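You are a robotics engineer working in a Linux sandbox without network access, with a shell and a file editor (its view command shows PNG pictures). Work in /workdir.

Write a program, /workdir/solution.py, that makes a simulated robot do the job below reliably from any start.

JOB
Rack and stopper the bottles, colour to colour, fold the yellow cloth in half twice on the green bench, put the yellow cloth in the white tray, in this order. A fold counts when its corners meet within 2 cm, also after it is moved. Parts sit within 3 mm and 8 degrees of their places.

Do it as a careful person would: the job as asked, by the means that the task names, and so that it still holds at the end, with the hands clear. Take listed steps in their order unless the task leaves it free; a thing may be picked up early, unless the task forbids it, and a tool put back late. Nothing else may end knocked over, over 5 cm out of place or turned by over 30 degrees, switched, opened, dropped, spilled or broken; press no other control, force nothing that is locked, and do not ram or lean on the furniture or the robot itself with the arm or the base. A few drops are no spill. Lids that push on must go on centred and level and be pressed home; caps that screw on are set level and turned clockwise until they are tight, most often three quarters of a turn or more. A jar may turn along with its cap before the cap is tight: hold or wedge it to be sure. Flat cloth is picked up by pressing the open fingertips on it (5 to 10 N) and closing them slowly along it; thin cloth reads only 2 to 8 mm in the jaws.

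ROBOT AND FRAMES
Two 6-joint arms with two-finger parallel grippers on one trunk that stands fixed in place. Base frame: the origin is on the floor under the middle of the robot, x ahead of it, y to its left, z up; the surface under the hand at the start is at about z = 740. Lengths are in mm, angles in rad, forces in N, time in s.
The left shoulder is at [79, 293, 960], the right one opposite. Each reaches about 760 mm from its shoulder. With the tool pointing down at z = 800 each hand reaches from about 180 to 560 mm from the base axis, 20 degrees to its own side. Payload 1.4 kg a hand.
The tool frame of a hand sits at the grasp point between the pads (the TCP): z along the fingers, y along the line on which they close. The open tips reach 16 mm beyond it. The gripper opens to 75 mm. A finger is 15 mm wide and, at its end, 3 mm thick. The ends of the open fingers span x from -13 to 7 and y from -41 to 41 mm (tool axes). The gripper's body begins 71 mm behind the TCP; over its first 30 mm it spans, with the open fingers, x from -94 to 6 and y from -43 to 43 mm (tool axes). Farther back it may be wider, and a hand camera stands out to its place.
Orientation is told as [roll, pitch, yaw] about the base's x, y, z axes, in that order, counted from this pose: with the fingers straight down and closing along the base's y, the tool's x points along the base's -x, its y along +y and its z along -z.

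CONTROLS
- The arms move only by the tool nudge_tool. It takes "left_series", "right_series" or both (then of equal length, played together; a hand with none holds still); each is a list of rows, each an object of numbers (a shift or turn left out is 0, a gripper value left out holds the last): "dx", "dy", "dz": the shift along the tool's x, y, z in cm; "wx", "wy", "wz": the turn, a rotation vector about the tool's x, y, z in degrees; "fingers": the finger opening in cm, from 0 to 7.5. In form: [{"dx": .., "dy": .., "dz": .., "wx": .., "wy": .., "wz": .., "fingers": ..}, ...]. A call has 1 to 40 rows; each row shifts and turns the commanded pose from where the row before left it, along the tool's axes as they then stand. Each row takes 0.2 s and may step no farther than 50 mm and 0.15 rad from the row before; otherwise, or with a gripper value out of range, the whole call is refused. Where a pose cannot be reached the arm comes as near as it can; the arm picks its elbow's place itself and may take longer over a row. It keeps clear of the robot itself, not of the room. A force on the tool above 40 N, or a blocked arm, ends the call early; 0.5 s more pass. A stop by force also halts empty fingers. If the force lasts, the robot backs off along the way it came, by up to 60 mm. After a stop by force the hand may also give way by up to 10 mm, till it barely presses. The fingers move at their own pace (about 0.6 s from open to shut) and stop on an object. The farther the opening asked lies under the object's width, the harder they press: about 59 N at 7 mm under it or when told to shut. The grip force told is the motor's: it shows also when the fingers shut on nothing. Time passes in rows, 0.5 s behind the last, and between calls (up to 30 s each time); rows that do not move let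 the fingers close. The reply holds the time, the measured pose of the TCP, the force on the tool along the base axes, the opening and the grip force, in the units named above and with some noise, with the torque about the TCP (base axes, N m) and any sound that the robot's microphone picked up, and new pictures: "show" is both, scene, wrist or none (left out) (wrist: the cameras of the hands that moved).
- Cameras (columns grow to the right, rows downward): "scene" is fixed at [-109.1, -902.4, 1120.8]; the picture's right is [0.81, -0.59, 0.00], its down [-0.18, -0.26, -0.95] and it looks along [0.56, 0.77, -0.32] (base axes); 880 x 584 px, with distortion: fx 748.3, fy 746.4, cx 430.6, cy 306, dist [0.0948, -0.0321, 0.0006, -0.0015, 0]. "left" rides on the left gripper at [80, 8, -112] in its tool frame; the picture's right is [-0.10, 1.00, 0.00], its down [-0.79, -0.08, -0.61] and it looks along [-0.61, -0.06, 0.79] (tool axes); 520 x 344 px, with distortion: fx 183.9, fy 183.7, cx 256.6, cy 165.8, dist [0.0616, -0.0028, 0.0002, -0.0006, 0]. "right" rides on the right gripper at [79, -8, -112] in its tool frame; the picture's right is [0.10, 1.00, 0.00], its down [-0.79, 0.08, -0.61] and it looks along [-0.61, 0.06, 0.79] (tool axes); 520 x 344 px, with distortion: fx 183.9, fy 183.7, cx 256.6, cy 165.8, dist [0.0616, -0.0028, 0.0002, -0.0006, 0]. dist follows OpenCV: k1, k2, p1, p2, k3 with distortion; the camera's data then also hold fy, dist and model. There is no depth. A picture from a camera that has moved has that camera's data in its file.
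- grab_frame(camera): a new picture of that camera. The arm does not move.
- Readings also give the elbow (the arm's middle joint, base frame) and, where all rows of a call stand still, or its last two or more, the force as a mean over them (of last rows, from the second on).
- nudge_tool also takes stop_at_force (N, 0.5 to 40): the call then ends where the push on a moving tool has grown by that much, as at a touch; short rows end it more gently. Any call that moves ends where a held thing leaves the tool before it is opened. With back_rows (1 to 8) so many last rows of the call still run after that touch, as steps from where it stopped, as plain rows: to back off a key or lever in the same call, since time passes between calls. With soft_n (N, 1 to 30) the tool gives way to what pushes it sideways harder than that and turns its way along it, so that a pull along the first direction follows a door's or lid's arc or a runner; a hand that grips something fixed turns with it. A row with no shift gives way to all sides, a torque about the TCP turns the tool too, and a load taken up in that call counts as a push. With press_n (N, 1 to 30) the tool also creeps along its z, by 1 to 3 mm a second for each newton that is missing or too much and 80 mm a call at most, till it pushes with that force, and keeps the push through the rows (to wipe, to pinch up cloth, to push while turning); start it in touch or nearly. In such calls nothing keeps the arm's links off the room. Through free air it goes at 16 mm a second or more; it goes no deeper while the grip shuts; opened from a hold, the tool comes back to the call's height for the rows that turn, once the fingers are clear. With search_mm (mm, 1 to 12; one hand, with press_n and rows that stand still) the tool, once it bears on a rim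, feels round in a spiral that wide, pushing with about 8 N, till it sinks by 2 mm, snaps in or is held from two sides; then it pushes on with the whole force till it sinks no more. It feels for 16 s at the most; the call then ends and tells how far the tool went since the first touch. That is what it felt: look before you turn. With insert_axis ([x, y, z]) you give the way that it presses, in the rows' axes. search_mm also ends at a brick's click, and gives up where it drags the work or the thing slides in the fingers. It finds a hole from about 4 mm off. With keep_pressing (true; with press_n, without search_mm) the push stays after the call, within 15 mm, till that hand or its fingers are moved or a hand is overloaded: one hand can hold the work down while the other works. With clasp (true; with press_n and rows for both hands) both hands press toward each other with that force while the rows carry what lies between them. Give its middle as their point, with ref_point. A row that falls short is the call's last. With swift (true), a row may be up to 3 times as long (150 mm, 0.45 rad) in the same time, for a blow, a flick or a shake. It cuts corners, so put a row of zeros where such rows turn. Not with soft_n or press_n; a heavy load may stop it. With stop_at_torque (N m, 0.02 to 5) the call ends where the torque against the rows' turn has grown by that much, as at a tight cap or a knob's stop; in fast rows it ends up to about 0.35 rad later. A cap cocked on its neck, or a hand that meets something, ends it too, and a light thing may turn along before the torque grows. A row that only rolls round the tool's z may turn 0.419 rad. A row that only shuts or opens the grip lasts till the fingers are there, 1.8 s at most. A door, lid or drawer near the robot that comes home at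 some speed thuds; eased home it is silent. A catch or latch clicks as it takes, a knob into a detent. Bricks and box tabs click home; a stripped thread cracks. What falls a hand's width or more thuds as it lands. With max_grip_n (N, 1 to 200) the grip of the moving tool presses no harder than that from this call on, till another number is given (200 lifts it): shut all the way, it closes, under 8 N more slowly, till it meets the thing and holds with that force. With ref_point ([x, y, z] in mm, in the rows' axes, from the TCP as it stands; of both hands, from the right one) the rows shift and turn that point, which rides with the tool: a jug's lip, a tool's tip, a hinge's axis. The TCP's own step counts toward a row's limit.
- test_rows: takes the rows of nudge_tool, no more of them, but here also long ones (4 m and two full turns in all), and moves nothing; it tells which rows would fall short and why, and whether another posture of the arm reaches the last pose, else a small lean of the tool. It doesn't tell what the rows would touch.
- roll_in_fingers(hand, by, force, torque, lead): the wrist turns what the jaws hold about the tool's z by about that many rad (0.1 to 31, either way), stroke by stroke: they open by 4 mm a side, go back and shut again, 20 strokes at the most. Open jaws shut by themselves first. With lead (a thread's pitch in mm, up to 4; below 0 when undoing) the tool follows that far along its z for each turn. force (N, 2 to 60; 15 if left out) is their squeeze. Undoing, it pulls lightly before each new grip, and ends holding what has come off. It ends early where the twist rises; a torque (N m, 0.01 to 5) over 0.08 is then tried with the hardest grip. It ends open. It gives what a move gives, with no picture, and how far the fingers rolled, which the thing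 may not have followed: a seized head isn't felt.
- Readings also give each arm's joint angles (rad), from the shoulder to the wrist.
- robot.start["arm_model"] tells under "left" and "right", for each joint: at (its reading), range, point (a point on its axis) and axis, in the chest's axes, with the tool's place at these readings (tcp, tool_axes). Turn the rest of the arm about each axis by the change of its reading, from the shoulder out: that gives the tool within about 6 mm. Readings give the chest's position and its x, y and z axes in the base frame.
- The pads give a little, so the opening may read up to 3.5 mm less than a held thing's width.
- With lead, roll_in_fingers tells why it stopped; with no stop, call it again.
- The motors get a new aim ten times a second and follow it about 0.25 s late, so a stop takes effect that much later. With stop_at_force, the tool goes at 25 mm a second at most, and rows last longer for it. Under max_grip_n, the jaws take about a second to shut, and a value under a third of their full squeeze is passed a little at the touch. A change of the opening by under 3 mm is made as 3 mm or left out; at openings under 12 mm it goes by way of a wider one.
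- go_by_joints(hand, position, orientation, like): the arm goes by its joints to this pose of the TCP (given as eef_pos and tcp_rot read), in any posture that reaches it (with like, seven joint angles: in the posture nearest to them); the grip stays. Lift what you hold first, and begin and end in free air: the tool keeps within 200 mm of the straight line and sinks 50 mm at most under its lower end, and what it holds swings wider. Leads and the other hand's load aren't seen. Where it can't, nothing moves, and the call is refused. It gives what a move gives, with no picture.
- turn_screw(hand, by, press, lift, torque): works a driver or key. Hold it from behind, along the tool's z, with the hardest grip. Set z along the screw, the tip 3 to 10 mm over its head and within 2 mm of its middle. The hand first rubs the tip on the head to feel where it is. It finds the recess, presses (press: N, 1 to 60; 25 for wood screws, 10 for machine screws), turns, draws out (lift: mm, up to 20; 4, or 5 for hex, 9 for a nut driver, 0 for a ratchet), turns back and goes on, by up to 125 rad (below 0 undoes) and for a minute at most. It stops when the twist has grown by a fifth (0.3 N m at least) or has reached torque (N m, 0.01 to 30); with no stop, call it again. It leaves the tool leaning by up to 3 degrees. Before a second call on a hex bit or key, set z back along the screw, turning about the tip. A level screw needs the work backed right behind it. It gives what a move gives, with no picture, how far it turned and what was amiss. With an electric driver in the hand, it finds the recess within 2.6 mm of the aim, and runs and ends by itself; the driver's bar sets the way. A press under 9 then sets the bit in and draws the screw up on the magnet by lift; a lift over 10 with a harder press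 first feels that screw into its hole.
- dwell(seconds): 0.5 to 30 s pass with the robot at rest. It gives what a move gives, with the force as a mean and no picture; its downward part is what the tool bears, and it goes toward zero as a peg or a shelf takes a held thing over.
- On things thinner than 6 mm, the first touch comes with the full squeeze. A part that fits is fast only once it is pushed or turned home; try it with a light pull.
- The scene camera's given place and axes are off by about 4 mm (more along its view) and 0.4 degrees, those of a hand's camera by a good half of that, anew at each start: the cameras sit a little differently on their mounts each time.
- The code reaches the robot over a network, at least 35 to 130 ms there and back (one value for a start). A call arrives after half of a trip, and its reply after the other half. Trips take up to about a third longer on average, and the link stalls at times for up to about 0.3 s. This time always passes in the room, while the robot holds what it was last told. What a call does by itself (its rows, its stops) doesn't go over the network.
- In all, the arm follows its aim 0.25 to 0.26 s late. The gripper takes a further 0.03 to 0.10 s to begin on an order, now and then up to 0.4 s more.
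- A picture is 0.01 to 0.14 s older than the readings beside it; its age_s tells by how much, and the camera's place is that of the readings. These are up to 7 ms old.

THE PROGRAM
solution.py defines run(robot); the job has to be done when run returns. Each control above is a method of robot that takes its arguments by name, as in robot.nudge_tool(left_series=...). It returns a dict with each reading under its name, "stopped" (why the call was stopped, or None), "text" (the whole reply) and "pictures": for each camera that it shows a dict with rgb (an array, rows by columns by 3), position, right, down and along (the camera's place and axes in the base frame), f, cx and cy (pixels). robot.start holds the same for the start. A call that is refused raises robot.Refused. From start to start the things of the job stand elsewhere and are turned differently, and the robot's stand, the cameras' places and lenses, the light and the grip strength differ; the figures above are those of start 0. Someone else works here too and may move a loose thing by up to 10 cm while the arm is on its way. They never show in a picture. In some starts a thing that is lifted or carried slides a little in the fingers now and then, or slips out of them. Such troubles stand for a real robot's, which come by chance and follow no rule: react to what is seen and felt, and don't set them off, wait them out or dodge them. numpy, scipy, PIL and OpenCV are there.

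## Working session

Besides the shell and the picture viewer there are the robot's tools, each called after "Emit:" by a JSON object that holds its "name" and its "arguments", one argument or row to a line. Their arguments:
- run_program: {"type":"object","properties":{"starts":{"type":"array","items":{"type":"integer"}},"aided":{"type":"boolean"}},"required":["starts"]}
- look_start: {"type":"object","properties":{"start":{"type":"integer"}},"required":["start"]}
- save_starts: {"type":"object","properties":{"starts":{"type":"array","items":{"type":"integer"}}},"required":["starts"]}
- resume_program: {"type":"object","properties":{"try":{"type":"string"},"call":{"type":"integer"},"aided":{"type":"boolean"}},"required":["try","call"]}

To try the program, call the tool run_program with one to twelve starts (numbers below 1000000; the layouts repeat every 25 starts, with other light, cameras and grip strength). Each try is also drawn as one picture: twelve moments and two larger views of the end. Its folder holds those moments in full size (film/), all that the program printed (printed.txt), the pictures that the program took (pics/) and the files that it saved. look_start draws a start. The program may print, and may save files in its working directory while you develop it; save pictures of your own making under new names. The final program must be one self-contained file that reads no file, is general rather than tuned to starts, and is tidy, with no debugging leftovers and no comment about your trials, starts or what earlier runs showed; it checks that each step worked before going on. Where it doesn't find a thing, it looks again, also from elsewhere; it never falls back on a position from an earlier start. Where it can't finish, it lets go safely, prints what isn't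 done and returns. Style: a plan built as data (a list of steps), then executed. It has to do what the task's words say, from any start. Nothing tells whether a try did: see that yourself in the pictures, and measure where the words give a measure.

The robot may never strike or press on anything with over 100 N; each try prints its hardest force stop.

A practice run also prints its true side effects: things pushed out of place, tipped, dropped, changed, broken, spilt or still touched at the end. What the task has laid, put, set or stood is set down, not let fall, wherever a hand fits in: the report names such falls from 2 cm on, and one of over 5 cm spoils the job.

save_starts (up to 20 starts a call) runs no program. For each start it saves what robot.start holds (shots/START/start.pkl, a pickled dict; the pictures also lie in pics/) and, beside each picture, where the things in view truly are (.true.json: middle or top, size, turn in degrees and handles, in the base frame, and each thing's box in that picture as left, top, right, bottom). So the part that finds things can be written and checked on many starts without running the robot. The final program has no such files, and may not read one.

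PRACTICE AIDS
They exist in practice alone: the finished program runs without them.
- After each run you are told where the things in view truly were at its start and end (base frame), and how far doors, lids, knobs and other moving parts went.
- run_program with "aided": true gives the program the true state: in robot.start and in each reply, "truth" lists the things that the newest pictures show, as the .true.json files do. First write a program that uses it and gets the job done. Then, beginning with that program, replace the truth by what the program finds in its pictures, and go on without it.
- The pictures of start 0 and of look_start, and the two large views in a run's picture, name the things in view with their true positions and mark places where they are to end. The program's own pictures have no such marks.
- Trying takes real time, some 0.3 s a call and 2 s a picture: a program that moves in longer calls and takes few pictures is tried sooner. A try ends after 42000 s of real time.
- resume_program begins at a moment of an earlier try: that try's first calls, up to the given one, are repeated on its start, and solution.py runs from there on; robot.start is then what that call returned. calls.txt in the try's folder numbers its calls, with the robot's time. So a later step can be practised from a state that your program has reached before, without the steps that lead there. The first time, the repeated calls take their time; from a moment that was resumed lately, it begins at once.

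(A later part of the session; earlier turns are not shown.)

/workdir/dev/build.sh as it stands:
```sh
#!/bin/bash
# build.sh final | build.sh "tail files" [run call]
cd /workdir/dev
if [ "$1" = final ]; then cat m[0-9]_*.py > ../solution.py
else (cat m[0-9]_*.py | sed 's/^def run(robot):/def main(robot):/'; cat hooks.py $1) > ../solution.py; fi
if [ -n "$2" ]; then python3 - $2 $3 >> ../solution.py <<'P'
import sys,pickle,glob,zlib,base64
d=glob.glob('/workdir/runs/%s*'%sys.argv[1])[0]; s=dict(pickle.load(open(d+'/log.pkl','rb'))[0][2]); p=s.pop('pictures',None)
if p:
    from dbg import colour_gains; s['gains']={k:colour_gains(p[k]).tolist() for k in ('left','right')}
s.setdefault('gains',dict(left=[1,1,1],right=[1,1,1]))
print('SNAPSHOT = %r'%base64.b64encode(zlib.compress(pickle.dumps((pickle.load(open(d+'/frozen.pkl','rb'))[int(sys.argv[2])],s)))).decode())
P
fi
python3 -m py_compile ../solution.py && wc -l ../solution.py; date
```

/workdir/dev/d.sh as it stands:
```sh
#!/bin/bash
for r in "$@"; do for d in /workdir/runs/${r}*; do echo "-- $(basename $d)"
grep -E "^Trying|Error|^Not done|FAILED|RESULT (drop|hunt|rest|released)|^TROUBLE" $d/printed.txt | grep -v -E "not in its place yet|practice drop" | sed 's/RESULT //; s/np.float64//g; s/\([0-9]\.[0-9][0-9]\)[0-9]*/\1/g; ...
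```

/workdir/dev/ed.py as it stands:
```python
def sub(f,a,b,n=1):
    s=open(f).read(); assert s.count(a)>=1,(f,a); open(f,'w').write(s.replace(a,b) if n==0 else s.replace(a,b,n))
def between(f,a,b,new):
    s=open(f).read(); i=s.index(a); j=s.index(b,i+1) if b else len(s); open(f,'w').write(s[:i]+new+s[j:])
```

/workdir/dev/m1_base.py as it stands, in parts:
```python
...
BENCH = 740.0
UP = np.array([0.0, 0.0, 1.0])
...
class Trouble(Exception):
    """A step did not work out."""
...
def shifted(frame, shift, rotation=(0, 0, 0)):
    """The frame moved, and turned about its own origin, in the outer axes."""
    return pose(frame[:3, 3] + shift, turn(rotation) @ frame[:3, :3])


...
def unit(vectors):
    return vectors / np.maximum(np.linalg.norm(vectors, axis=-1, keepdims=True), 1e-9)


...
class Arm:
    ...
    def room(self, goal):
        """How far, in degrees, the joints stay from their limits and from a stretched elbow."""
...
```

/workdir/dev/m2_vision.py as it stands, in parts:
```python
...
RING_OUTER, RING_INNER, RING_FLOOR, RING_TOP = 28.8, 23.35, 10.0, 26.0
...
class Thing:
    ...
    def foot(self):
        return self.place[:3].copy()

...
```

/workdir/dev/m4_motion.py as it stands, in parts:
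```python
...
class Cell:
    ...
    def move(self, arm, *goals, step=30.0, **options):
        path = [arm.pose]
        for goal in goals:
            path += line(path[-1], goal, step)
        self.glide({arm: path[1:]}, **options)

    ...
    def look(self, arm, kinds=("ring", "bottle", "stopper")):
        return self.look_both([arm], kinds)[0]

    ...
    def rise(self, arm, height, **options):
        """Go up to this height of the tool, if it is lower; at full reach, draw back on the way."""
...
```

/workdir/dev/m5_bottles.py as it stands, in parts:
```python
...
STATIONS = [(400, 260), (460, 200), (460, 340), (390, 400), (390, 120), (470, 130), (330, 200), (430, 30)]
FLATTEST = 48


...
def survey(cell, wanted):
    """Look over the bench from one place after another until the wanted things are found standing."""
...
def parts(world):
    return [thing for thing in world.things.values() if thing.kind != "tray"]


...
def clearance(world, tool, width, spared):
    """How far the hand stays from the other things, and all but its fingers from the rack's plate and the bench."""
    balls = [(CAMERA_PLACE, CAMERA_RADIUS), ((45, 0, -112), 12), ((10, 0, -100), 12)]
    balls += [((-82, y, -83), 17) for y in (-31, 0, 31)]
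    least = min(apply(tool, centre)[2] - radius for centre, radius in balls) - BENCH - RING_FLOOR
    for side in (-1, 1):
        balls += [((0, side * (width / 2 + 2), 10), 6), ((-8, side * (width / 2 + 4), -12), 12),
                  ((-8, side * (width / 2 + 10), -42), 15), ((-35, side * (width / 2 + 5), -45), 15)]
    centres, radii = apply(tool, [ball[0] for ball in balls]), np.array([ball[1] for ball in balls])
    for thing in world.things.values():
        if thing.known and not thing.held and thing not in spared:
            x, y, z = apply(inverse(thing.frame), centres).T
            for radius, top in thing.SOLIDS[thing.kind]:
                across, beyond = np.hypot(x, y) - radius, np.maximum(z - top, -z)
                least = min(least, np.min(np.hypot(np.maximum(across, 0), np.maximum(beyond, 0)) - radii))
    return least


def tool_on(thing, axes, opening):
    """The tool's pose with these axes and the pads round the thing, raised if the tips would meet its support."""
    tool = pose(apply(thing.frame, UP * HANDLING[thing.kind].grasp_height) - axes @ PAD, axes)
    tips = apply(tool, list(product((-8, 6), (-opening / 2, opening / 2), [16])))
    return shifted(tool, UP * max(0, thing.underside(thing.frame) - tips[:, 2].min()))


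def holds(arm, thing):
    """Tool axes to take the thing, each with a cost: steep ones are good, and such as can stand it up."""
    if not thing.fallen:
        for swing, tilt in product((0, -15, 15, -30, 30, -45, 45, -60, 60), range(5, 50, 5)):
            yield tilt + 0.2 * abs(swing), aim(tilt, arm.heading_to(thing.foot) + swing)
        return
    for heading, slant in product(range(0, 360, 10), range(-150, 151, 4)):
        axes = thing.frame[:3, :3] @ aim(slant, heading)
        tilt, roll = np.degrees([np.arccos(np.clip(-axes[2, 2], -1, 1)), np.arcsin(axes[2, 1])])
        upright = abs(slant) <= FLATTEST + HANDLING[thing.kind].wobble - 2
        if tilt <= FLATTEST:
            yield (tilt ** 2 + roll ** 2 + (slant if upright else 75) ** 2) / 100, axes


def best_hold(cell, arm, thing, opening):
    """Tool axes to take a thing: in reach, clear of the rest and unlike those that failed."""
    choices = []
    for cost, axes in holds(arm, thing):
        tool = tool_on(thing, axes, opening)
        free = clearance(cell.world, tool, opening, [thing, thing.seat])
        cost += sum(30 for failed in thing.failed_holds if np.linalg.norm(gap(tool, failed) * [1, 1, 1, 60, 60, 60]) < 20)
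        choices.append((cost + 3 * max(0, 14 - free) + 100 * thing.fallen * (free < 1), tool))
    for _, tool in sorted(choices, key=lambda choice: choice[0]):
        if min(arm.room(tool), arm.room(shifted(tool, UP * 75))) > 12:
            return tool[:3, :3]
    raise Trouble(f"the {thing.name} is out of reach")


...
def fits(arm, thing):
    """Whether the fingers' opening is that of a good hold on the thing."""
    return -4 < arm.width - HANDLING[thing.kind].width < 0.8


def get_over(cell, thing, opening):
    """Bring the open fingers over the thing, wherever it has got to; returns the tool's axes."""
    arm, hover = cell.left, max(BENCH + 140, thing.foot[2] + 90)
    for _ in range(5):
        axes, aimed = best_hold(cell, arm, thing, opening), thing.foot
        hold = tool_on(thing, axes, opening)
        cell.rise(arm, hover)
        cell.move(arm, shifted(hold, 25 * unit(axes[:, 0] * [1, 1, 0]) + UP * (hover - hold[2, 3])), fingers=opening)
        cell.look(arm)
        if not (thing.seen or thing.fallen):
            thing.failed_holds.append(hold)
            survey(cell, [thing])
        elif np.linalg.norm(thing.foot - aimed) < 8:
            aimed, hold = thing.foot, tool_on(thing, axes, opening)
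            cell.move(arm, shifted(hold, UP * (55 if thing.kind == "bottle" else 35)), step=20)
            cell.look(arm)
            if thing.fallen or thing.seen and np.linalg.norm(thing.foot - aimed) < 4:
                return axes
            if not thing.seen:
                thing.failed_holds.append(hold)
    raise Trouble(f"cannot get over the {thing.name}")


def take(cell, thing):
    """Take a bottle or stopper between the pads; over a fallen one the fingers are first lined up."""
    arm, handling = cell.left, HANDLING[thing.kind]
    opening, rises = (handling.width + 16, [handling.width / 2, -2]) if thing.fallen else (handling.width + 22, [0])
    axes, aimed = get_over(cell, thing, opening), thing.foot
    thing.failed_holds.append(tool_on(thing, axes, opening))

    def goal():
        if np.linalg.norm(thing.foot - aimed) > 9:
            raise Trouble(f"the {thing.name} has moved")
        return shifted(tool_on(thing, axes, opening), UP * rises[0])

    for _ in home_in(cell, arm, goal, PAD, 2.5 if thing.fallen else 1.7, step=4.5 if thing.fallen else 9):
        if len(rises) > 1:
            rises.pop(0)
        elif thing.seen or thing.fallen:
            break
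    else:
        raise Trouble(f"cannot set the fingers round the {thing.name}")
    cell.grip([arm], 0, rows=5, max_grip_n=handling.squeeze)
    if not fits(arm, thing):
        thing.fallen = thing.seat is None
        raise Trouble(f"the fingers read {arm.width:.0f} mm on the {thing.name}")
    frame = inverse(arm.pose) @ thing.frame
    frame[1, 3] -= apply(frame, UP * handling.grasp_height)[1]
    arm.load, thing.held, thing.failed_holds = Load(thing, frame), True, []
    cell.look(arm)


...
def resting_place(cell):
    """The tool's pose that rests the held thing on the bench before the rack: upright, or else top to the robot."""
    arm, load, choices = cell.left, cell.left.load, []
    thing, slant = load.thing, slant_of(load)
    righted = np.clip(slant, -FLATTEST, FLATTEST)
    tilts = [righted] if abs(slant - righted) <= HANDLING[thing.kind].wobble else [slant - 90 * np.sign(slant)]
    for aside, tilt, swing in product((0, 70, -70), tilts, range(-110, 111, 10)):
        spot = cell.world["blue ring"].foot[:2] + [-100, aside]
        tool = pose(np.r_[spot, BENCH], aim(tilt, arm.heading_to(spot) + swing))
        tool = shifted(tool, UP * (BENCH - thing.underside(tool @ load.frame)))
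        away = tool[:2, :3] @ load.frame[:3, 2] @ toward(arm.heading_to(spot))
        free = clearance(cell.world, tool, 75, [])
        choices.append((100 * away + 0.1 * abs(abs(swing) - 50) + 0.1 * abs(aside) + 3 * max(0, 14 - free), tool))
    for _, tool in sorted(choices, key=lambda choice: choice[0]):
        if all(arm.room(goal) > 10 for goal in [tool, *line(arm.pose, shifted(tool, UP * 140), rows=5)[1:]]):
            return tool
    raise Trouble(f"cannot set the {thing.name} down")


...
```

```bash
cd /workdir/dev; N=16 W=140 ./d.sh 133
```

```text
-- 133_start200
drop {'red bottle': 0.61}
hunt red bottle seed [487. 237.] score 0.36 tilt 90 dir 17 mid [474. 241. 758.] ([-655.0, 1277.0, 23.0], 90)
hunt red bottle seed [566. 215.] score 0.08 tilt 90 dir 36 mid [554. 208. 784.] ([-655.0, 1277.0, 23.0], 90)
Trying to rack the red bottle: cannot find the fallen red bottle.
Trying to rack the red bottle: cannot find the red bottle.
hunt red bottle seed [491. 239.] score 0.37 tilt 92 dir 19 mid [482. 243. 747.] ([-655.0, 1277.0, 23.0], 90)
hunt red bottle seed [553. 224.] score 0.08 tilt 90 dir -144 mid [533. 196. 787.] ([-655.0, 1277.0, 23.0], 90)
Trying to rack the red bottle: cannot find the fallen red bottle.
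Trying to rack the red bottle: cannot find the red bottle.
hunt red bottle seed [494. 240.] score 0.36 tilt 90 dir 12 mid [484. 239. 748.] ([-655.0, 1277.0, 23.0], 90)
hunt red bottle seed [555. 224.] score 0.08 tilt 90 dir 40 mid [555. 216. 789.] ([-655.0, 1277.0, 23.0], 90)
Trying to rack the red bottle: cannot find the fallen red bottle.
FAILED
-- 133_start203
drop {'blue bottle': 0.58}
hunt blue bottle seed [494. 293.] score 0.79 tilt 108 dir 171 mid [483. 296. 760.] ([482.0, 296.0, 760.0], 106)
hunt blue bottle seed [493. 296.] score 0.79 tilt 108 dir 171 mid [483. 296. 761.] ([482.0, 296.0, 760.0], 106)
rest slant -110 lean 90 dir 157 at [308. 198. 762.]
hunt blue bottle seed [305. 200.] score 0.85 tilt 92 dir 158 mid [269. 215. 765.] ([270.0, 216.0, 763.0], 90)
hunt blue bottle seed [282. 208.] score 0.85 tilt 92 dir 158 mid [269. 215. 764.] ([270.0, 216.0, 763.0], 90)
rest slant -90 lean 90 dir 157 at [308. 196. 762.]
hunt blue bottle seed [307. 196.] score 0.84 tilt 92 dir 157 mid [271. 211. 765.] ([272.0, 213.0, 763.0], 90)
hunt blue bottle seed [284. 205.] score 0.84 tilt 92 dir 157 mid [271. 211. 766.] ([272.0, 213.0, 763.0], 90)
TROUBLE a move fell short
Trying to rack the blue bottle: a move fell short.
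hunt blue bottle seed [308. 196.] score 0.85 tilt 92 dir 157 mid [271. 211. 765.] ([272.0, 213.0, 763.0], 90)
hunt blue bottle seed [284. 205.] score 0.84 tilt 92 dir 157 mid [271. 211. 766.] ([272.0, 213.0, 763.0], 90)
rest slant -89 lean 90 dir 158 at [311. 195. 762.]
hunt blue bottle seed [312. 193.] score 0.84 tilt 92 dir 157 mid [275. 207. 765.] ([277.0, 209.0, 763.0], 90)
hunt blue bottle seed [289. 202.] score 0.84 tilt 92 dir 157 mid [275. 207. 765.] ([277.0, 209.0, 763.0], 90)
-- 133_start204
drop {'red bottle': 0.49}
hunt red bottle seed [529. 280.] score 0.85 tilt 92 dir 125 mid [533. 300. 766.] ([533.0, 299.0, 766.0], 90)
hunt red bottle seed [537. 284.] score 0.85 tilt 93 dir 123 mid [534. 299. 765.] ([533.0, 299.0, 766.0], 90)
rest slant -56 lean 8 dir 102 at [345. 265. 743.]
TROUBLE stopped in row 25 (left hand): the held thing left the tool; the commanded pose is now the measured one
Trying to rack the red bottle: stopped in row 25 (left hand): the held thing left the tool; the commanded pose is now the measured one.
hunt red bottle seed [564. 238.] score 0.13 tilt 90 dir 69 mid [588. 249. 761.] ([342.0, 1082.0, 23.0], 90)
hunt red bottle seed [685. 190.] score 0.00 tilt 0 dir 0 mid [655. 160. 751.] ([342.0, 1082.0, 23.0], 90)
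hunt red bottle seed [400. 263.] score 0.12 tilt 87 dir 0 mid [407. 290. 789.] ([342.0, 1082.0, 23.0], 90)
hunt red bottle seed [493. 243.] score 0.08 tilt 90 dir 103 mid [508. 241. 794.] ([342.0, 1082.0, 23.0], 90)
Trying to rack the red bottle: cannot find the fallen red bottle.
Trying to rack the red bottle: cannot find the red bottle.
hunt red bottle seed [400. 263.] score 0.11 tilt 85 dir 2 mid [406. 288. 791.] ([342.0, 1082.0, 23.0], 90)
hunt red bottle seed [486. 242.] score 0.08 tilt 90 dir 103 mid [510. 241. 793.] ([342.0, 1082.0, 23.0], 90)
Trying to rack the red bottle: cannot find the fallen red bottle.
Trying to rack the red bottle: cannot find the red bottle.
-- 133_start206
drop {'blue bottle': 0.36}
hunt blue bottle seed [577. 322.] score 0.71 tilt 92 dir -68 mid [588. 311. 765.] ([586.0, 311.0, 767.0], 90)
hunt blue bottle seed [576. 321.] score 0.72 tilt 92 dir -68 mid [589. 311. 765.] ([586.0, 311.0, 767.0], 90)
Trying to rack the blue bottle: the left arm cannot reach [570. 367. 888.].
hunt blue bottle seed [578. 324.] score 0.72 tilt 93 dir -66 mid [587. 313. 765.] ([586.0, 311.0, 767.0], 90)
hunt blue bottle seed [576. 323.] score 0.71 tilt 92 dir -68 mid [588. 313. 766.] ([586.0, 311.0, 767.0], 90)
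Trying to rack the blue bottle: the left arm cannot reach [581. 343. 886.].
hunt blue bottle seed [578. 325.] score 0.73 tilt 93 dir -66 mid [588. 314. 765.] ([586.0, 311.0, 767.0], 90)
hunt blue bottle seed [577. 323.] score 0.73 tilt 92 dir -68 mid [588. 313. 766.] ([586.0, 311.0, 767.0], 90)
Trying to rack the blue bottle: the left arm cannot reach [579. 351. 886.].
hunt blue bottle seed [578. 326.] score 0.72 tilt 92 dir -68 mid [588. 314. 766.] ([586.0, 311.0, 767.0], 90)
hunt blue bottle seed [577. 324.] score 0.72 tilt 92 dir -68 mid [588. 314. 766.] ([586.0, 311.0, 767.0], 90)
Trying to rack the blue bottle: the left arm cannot reach [578. 352. 887.].
hunt blue bottle seed [571. 323.] score 0.71 tilt 93 dir -66 mid [588. 314. 765.] ([586.0, 311.0, 767.0], 90)
hunt blue bottle seed [576. 324.] score 0.71 tilt 92 dir -68 mid [588. 314. 766.] ([586.0, 311.0, 767.0], 90)
Trying to rack the blue bottle: the left arm cannot reach [566. 368. 891.].
-- 133_start225
drop {'blue stopper': 0.25}
released blue bottle True [ 0.4 0.3 10. ] TRUE [ 0. -1. 16.] tilt 0
hunt blue stopper seed [571. 130.] score 0.82 tilt 90 dir -176 mid [571. 129. 753.] ([572.0, 132.0, 752.0], 91)
hunt blue stopper seed [571. 129.] score 0.82 tilt 90 dir -178 mid [571. 129. 752.] ([572.0, 132.0, 752.0], 91)
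rest slant -67 lean 90 dir 162 at [371. 150. 748.]
hunt blue stopper seed [351. 159.] score 0.83 tilt 90 dir 162 mid [351. 157. 750.] ([352.0, 158.0, 748.0], 91)
hunt blue stopper seed [351. 158.] score 0.82 tilt 90 dir 162 mid [351. 157. 750.] ([352.0, 158.0, 748.0], 91)
rest slant -46 lean 1 dir 153 at [350. 168. 740.]
released blue stopper True [-0.1 -1. 65.7] TRUE [ 1. 1. 12.] tilt 180
-- 133_start226
drop {'blue bottle': 0.32}
hunt blue bottle seed [549. 337.] score 0.65 tilt 3 dir 30 mid [576. 351. 782.] ([572.0, 352.0, 783.0], 0)
hunt blue bottle seed [552. 345.] score 0.65 tilt 3 dir 0 mid [576. 351. 782.] ([572.0, 352.0, 783.0], 0)
released blue bottle True [-0.4 0.3 9.9] TRUE [ 1. 0. 16.] tilt 0
-- 133_start227
drop {'blue bottle': 0.73}
hunt blue bottle seed [520. 266.] score 0.78 tilt 62 dir -10 mid [535. 264. 777.] ([531.0, 264.0, 777.0], 63)
hunt blue bottle seed [518. 266.] score 0.78 tilt 62 dir -10 mid [534. 264. 777.] ([531.0, 264.0, 777.0], 63)
rest slant 66 lean 90 dir 102 at [353. 227. 762.]
hunt blue bottle seed [363. 251.] score 0.77 tilt 92 dir 101 mid [354. 264. 764.] ([353.0, 267.0, 762.0], 90)
hunt blue bottle seed [349. 248.] score 0.77 tilt 92 dir 101 mid [354. 264. 764.] ([353.0, 267.0, 762.0], 90)
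rest slant -46 lean 1 dir -178 at [347. 264. 740.]
released blue bottle True [-0.5 -0.5 10. ] TRUE [ 1. 0.1 16. ] tilt 0
-- 133_start232
drop {'blue stopper': 0.64}
released blue bottle True [ 0.6 0.7 10. ] TRUE [ 0. -1. 16.] tilt 0
hunt blue stopper seed [502. 285.] score 0.73 tilt 90 dir -69 mid [504. 287. 749.] ([502.0, 288.0, 748.0], 91)
hunt blue stopper seed [502. 285.] score 0.73 tilt 90 dir -69 mid [504. 287. 748.] ([502.0, 288.0, 748.0], 91)
Trying to stopper the blue bottle: something is in the hand's way.
hunt blue stopper seed [501. 285.] score 0.74 tilt 90 dir -68 mid [507. 289. 746.] ([502.0, 288.0, 748.0], 91)
hunt blue stopper seed [505. 287.] score 0.74 tilt 90 dir -66 mid [508. 289. 746.] ([502.0, 288.0, 748.0], 91)
Trying to stopper the blue bottle: something is in the hand's way.
hunt blue stopper seed [507. 290.] score 0.74 tilt 90 dir 122 mid [510. 290. 750.] ([502.0, 288.0, 748.0], 91)
hunt blue stopper seed [508. 290.] score 0.74 tilt 90 dir 122 mid [510. 290. 750.] ([502.0, 288.0, 748.0], 91)
Trying to stopper the blue bottle: something is in the hand's way.
hunt blue stopper seed [505. 289.] score 0.73 tilt 90 dir 129 mid [507. 290. 751.] ([502.0, 288.0, 748.0], 91)
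hunt blue stopper seed [506. 289.] score 0.72 tilt 90 dir 129 mid [507. 290. 751.] ([502.0, 288.0, 748.0], 91)
rest slant -90 lean 90 dir 178 at [362. 284. 748.]
hunt blue stopper seed [360. 287.] score 0.81 tilt 90 dir -170 mid [339. 285. 752.] ([333.0, 306.0, 748.0], 91)
hunt blue stopper seed [340. 285.] score 0.82 tilt 90 dir -170 mid [339. 285. 752.] ([333.0, 306.0, 748.0], 91)
-- 133_start234
drop {'blue bottle': 0.33}
hunt blue bottle seed [552. 314.] score 0.59 tilt 5 dir -20 mid [582. 319. 781.] ([579.0, 320.0, 783.0], 0)
hunt blue bottle seed [557. 322.] score 0.59 tilt 5 dir -20 mid [582. 319. 781.] ([579.0, 320.0, 783.0], 0)
released blue bottle True [-0.1 0.3 9.9] TRUE [ 1. 0. 16.] tilt 0
-- 133_start235
drop {'red stopper': 0.66}
released red bottle True [ 0.9 -0.4 10. ] TRUE [ 0. 0. 16.] tilt 0
hunt red stopper seed [500. 289.] score 0.77 tilt 90 dir -82 mid [504. 291. 749.] ([505.0, 291.0, 748.0], 91)
hunt red stopper seed [502. 290.] score 0.78 tilt 90 dir -82 mid [504. 291. 749.] ([505.0, 291.0, 748.0], 91)
rest slant -86 lean 90 dir 173 at [368. 257. 748.]
hunt red stopper seed [366. 257.] score 0.88 tilt 90 dir 174 mid [345. 259. 749.] ([346.0, 258.0, 748.0], 91)
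hunt red stopper seed [343. 260.] score 0.88 tilt 90 dir 174 mid [345. 259. 748.] ([346.0, 258.0, 748.0], 91)
rest slant -90 lean 90 dir 172 at [368. 257. 748.]
hunt red stopper seed [367. 257.] score 0.89 tilt 90 dir 172 mid [347. 260. 748.] ([348.0, 259.0, 748.0], 91)
hunt red stopper seed [345. 260.] score 0.88 tilt 90 dir 172 mid [347. 260. 749.] ([348.0, 259.0, 748.0], 91)
rest slant -90 lean 90 dir 172 at [370. 257. 748.]
hunt red stopper seed [369. 256.] score 0.88 tilt 90 dir 170 mid [349. 258. 749.] ([350.0, 258.0, 748.0], 91)
hunt red stopper seed [347. 259.] score 0.87 tilt 90 dir 170 mid [348. 259. 749.] ([350.0, 258.0, 748.0], 91)
rest slant -90 lean 90 dir 172 at [369. 257. 748.]
Trying to stopper the red bottle: the red stopper does not stand.
hunt red stopper seed [367. 256.] score 0.91 tilt 90 dir 172 mid [347. 259. 749.] ([348.0, 258.0, 748.0], 91)
-- 133_start237
drop {'blue bottle': 0.34}
hunt blue bottle seed [539. 288.] score 0.81 tilt 25 dir 4 mid [558. 286. 787.] ([557.0, 286.0, 787.0], 22)
hunt blue bottle seed [538. 288.] score 0.81 tilt 25 dir 4 mid [558. 286. 788.] ([557.0, 286.0, 787.0], 22)
rest slant 33 lean 2 dir -148 at [348. 256. 741.]
released blue bottle True [ 0.7 0.1 10. ] TRUE [-1. 0. 16.] tilt 0
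-- 133_start238
drop {'red stopper': 0.72}
released red bottle True [ 1. 0.3 10. ] TRUE [ 1. 0. 16.] tilt 0
hunt red stopper seed [516. 376.] score 0.79 tilt 90 dir 56 mid [518. 375. 749.] ([520.0, 375.0, 748.0], 91)
hunt red stopper seed [517. 377.] score 0.80 tilt 90 dir 57 mid [519. 376. 748.] ([520.0, 375.0, 748.0], 91)
Trying to stopper the red bottle: something is in the hand's way.
hunt red stopper seed [513. 378.] score 0.66 tilt 90 dir -132 mid [515. 375. 753.] ([520.0, 375.0, 748.0], 91)
hunt red stopper seed [515. 376.] score 0.66 tilt 90 dir -132 mid [515. 375. 753.] ([520.0, 375.0, 748.0], 91)
rest slant -77 lean 90 dir 166 at [362. 254. 748.]
hunt red stopper seed [362. 253.] score 0.77 tilt 90 dir 162 mid [343. 259. 749.] ([352.0, 250.0, 748.0], 91)
hunt red stopper seed [342. 259.] score 0.76 tilt 90 dir 160 mid [343. 259. 749.] ([352.0, 250.0, 748.0], 91)
rest slant -46 lean 0 dir -18 at [332. 251. 740.]
released red stopper True [ 0.8 -0.3 65.4] TRUE [ 0. 0. 12.] tilt 180
```

```bash
cd /workdir; f() { grep -E "^#|TROUBLE|RESULT|MOVED|seen" runs/133_start$1/printed.txt | sed -n "/RESULT hunt/,/$2/p" | grep -v -E "steady|look_both|RESULT hunt" | sed 's/<[a-z_]*:[0-9]*//2; s/  */ /g' | cut -c1-150 | head -$3; }; echo == 203; f 203 "RESULT rest" 26; echo == 204; f 204 "^TROUBLE" 26; grep -E "MOVED red d" runs/133_start200/printed.txt | head -3
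```

```text
== 203
#41 100s move<get_over:1286 L[469.5 298.1 882.5] t2 w61.1 F[ 0. 0. -1.] 
 seen XX..XX.XX. corr [-0.2 1.4 0.4] [ 0.1 -0.2 0.2] 
#43 103s move<get_over:1293 L[493.7 295.4 824.1] t3 w61.1 F[-7. -0. 1.] 
 seen XXX.X..XX. corr [-1.2 0.9 -0.5] [-0. 0.1 0.1] 
#45 108s move<land:1064 L[492.5 294.7 790.7] t3 w61.1 F[-1. 1. 2.] 
 seen XXX.X...X. corr [ 0.4 -1.4 -0.7] [-0.1 -0.2 0. ] 
#48 112s move<land:1064 L[493.4 293.4 765.9] t3 w61.1 F[2. 0. 2.] 
 seen .X..X...X. corr [ 0.9 0.3 -0.5] [-0.1 -0.2 0.1] 
#51 116s grip<take:1321 L[494.7 294.2 766.1] t3 w44.2 F[-1. -0. 0.] 
 seen .X......X. corr [-0.3 -0.1 0.1] [ 0. 0. -0.1] load True [-26. -0.5 -3.8] ax [-53.8 9.2]
#53 119s move<set_down:1491 L[493.9 294.2 778.2] t3 w44.2 F[-3. 0. -3.] foot[519.6 289.4 781.1] 
#54 122s move<rise:1110 L[484.6 295.3 908.6] t4 w44.2 F[-6. -1. -4.] foot[509.9 290.5 914.4] 
RESULT rest slant -110 lean 90 dir 157 at [308. 198. 762.]
#83 202s move<get_over:1286 L[255.3 219.8 881.1] t2 w60.7 F[3. 0. 0.] 
 seen XXX.X..... corr [-0.3 1. 0.3] [-0.1 0.1 0.1] 
#85 204s move<get_over:1293 L[276.7 208. 823.6] t1 w60.7 F[ 2. -0. 1.] 
 seen XXX.X..... corr [-0.3 0.5 -0.4] [ 0.1 0. -0.1] 
#87 209s move<land:1064 L[279.2 210.2 795.2] t1 w60.7 F[ 2. -0. 1.] 
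 seen XXX.X..... corr [ 0.1 -0.2 -0.3] [-0.1 -0. -0.1] 
#90 214s move<land:1064 L[279.5 212.1 768.3] t1 w60.7 F[ 0. -0. 1.] 
 seen XX..X..... corr [-0.1 -1.2 -0.8] [-0.1 -0.3 -0.2] 
#93 218s grip<take:1321 L[281.7 210.4 768.6] t2 w43.9 F[-1. -1. 0.] 
 seen X......... corr [ 0.1 -0. 0.1] [-0. 0.1 -0. ] load True [-26.4 -0.2 7.4] ax [-53. 21.7]
#95 220s move<set_down:1491 L[283.8 209.5 785.4] t2 w43.9 F[ 0. -0. -3.] foot[308.5 199.5 779. ] 
#96 224s move<rise:1110 L[283.7 208.7 909.5] t2 w43.9 F[ 0. 1. -4.] foot[308.4 198.6 902.9] 
RESULT rest slant -90 lean 90 dir 157 at [308. 196. 762.]
== 204
#43 106s move<get_over:1286 L[526.6 317.5 879.2] t45 w60.9 F[ 3. -1. -1.] 
 seen XXXXXX.XX. corr [-1.4 1.5 -2.4] [-0.2 0.2 0.2] 
#45 109s move<get_over:1293 L[533.6 292.2 821.3] t45 w60.9 F[-0. 1. 3.] 
 seen XXXXXX..X. corr [1.6 0.3 0.6] [-0.1 -0.1 -0. ] 
#47 113s move<land:1064 L[531.5 293. 794.8] t45 w60.9 F[-0. 0. 4.] 
 seen XXXXXX..X. corr [ 0.2 -0.3 -0.5] [ 0.1 0. -0.1] 
#50 118s move<land:1064 L[537.9 293.2 778.2] t47 w60.9 F[0. 1. 3.] 
 seen XX..X...X. corr [ 0.3 -1. 0. ] [ 0. 0.1 -0. ] 
#53 123s move<land:1064 L[537.2 294. 780.9] t49 w60.9 F[-4. 1. 6.] 
 MOVED red density bottle [534.0, 299.0, 766.0] [544.0, 298.0, 766.0] 34.0 90
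 MOVED red stopper [554.0, 245.0, 765.0] [561.0, 246.0, 765.0] -93.0 0
 MOVED blue density bottle [622.0, 320.0, 783.0] [633.0, 316.0, 783.0] -91.0 0
 MOVED blue stopper [554.0, 175.0, 765.0] [560.0, 173.0, 765.0] -91.0 0
 MOVED black density bottle [623.0, 248.0, 783.0] [631.0, 244.0, 783.0] -91.0 0
 MOVED black stopper [553.0, 320.0, 765.0] [564.0, 318.0, 765.0] -81.0 7
 MOVED bottle tray [593.0, 247.0, 748.0] [601.0, 244.0, 748.0] -91.0 0
 seen XX........ corr [-0.2 0.3 0.2] [-0. -0.1 0. ] 
#56 128s move<land:1064 L[530.8 291.1 770.2] t47 w60.9 F[-6. -0. 10.] 
 seen XX..X..... corr [ 0.5 -0.9 -1.4] [-0. 0.7 -0. ] 
#59 133s grip<take:1321 L[537.4 291.6 775.8] t48 w41.2 F[ 0. -0. 1.] 
 MOVED red density bottle [544.0, 297.0, 766.0] [548.0, 287.0, 766.0] 49.0 93
 MOVED red stopper [561.0, 246.0, 765.0] [570.0, 240.0, 765.0] -90.0 0
 MOVED blue density bottle [633.0, 316.0, 783.0] [636.0, 315.0, 783.0] -88.0 0
 MOVED blue stopper [560.0, 173.0, 765.0] [573.0, 168.0, 765.0] -83.0 0
 MOVED black density bottle [632.0, 244.0, 783.0] [637.0, 243.0, 783.0] -88.0 0
 MOVED black stopper [563.0, 317.0, 765.0] [567.0, 312.0, 765.0] -77.0 0
   MOVED red density bottle [527.0, 417.0, 763.0] [31.0, 724.0, 23.0] 141.0 90
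   MOVED red density bottle [31.0, 724.0, 23.0] [-350.0, 1031.0, 23.0] -39.0 90
   MOVED red density bottle [-350.0, 1031.0, 23.0] [-575.0, 1212.0, 23.0] -39.0 90
```

```bash
cd /workdir; grep -h "grip<take" runs/130*/printed.txt | sed -E 's/.* w([0-9.]+) .*/\1/' | sort -n | tr '\n' ' '; echo; grep -h "grip<take" runs/13[23]*/printed.txt | sed -E 's/.* w([0-9.]+) .*/\1/' | sort -n | tr '\n' ' '; cd dev; python3 - <<'P'
from ed import *
f='m5_bottles.py'
sub(f,'''FLATTEST = 48
''','''FLATTEST, OPEN_BENCH = 48, 380.0
''')
sub(f,'''all but its fingers from the rack's plate and the bench."""''','''all but its fingers from the bench and the trays on it."""''')
sub(f,'''    least = min(apply(tool, centre)[2] - radius for centre, radius in balls) - BENCH - RING_FLOOR''',
'''    least = min(z - radius - BENCH - 14 * (x + radius > OPEN_BENCH)
                for (x, _, z), radius in ((apply(tool, centre), radius) for centre, radius in balls))''')
sub(f,'''    for heading, slant in product(range(0, 360, 10), range(-150, 151, 4)):''','''    flattest = FLATTEST if thing.foot[0] < OPEN_BENCH + 10 else 28
    for heading, slant in product(range(0, 360, 10), range(-150, 151, 4)):''')
sub(f,'''        if tilt <= FLATTEST:
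            yield (tilt ** 2 + roll ** 2 + (slant if upright else 75) ** 2) / 100, axes''','''        if tilt <= flattest:
            yield (tilt ** 2 + roll ** 2 + (slant if upright else 100) ** 2) / 100, axes''')
sub(f,'''def best_hold(cell''','''def hovering(thing, hold):
    """The tool's pose over a hold from which the camera sees the thing."""
    return shifted(hold, 25 * unit(hold[:3, 0] * [1, 1, 0]) + UP * (max(BENCH + 140, thing.foot[2] + 90) - hold[2, 3]))


def best_hold(cell''')
sub(f,'''        if min(arm.room(tool), arm.room(shifted(tool, UP * 75))) > 12:''','''        if min(arm.room(tool), arm.room(shifted(tool, UP * 75)), arm.room(hovering(thing, tool)) + 4) > 12:''')
between(f,'def get_over(','def take(','''def get_over(cell, thing, opening):
    """Bring the open fingers over the thing, wherever it has got to; returns the tool's axes."""
    arm = cell.left
    for _ in range(5):
        axes, aimed = best_hold(cell, arm, thing, opening), thing.foot
        hold = tool_on(thing, axes, opening)
        thing.failed_holds.append(hold)
        cell.rise(arm, hovering(thing, hold)[2, 3])
        cell.move(arm, hovering(thing, hold), fingers=opening)
        cell.look(arm)
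        if not (thing.seen or thing.fallen):
            survey(cell, [thing])
            continue
        if np.linalg.norm(thing.foot - aimed) < 8:
            aimed = thing.foot
            cell.move(arm, shifted(tool_on(thing, axes, opening), UP * (55 if thing.kind == "bottle" else 35)), step=20)
            cell.look(arm)
            if thing.fallen or thing.seen and np.linalg.norm(thing.foot - aimed) < 4:
                return axes
        if thing.seen:
            thing.failed_holds.pop()
    raise Trouble(f"cannot get over the {thing.name}")


''')
sub(f,'''    thing.failed_holds.append(tool_on(thing, axes, opening))

    def goal''','''
    def goal''')
sub(f,'''    if not fits(arm, thing):
        thing.fallen = thing.seat''','''    if not fits(arm, thing) or thing.fallen and arm.width < handling.width - 2.5:
        thing.fallen = thing.seat''')
sub(f,'''    for aside, tilt, swing in product((0, 70, -70), tilts, range(-110, 111, 10)):
        spot = cell.world["blue ring"].foot[:2] + [-100, aside]
''','''    others = [other.foot[:2] for other in parts(cell.world) if other.known and other is not thing]
    for aside, tilt, swing in product((0, 70, -70, 170), tilts, range(-110, 111, 10)):
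        spot = np.array([OPEN_BENCH - 35, cell.world["blue ring"].foot[1] + aside])
''')
sub(f,'''        free = clearance(cell.world, tool, 75, [])
''','''        free = min(clearance(cell.world, tool, 75, []), np.linalg.norm(others - spot, axis=1).min() - 75)
''')
P
./build.sh d2.py
```

```text
15.0 15.0 15.0 15.0 15.0 15.0 15.0 15.0 15.0 15.1 15.1 15.1 15.1 15.1 15.1 15.2 15.2 15.2 15.2 15.2 15.2 15.2 15.2 15.2 15.2 15.3 15.4 15.4 15.4 15.6 15.6 15.6 15.9 43.5 43.6 43.6 43.7 43.7 43.7 43.7 43.7 43.7 43.8 43.8 43.8 43.8 43.8 43.8 43.8 43.8 43.8 43.9 43.9 43.9 43.9 43.9 43.9 43.9 44.0 44.0 44.0 44.0 44.1 44.1 44.1 44.2 44.2 
14.8 14.9 15.0 15.1 15.2 15.3 15.3 15.4 15.4 15.5 15.5 15.5 15.5 15.6 15.6 15.6 15.6 15.6 15.6 15.6 15.6 15.6 15.6 15.6 15.6 15.6 15.6 15.8 15.8 15.8 15.8 15.8 15.8 15.8 15.8 16.0 41.2 43.3 43.6 43.6 43.6 43.7 43.7 43.7 43.7 43.7 43.8 43.8 43.8 43.8 43.9 43.9 43.9 43.9 43.9 43.9 43.9 43.9 43.9 43.9 43.9 44.0 44.0 44.0 44.0 44.0 44.0 44.0 44.0 44.1 44.1 44.1 44.1 44.1 44.2 44.2 44.2 44.3 44.6 44.7 45.6 2105 ../solution.py
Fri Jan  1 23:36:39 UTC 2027
```

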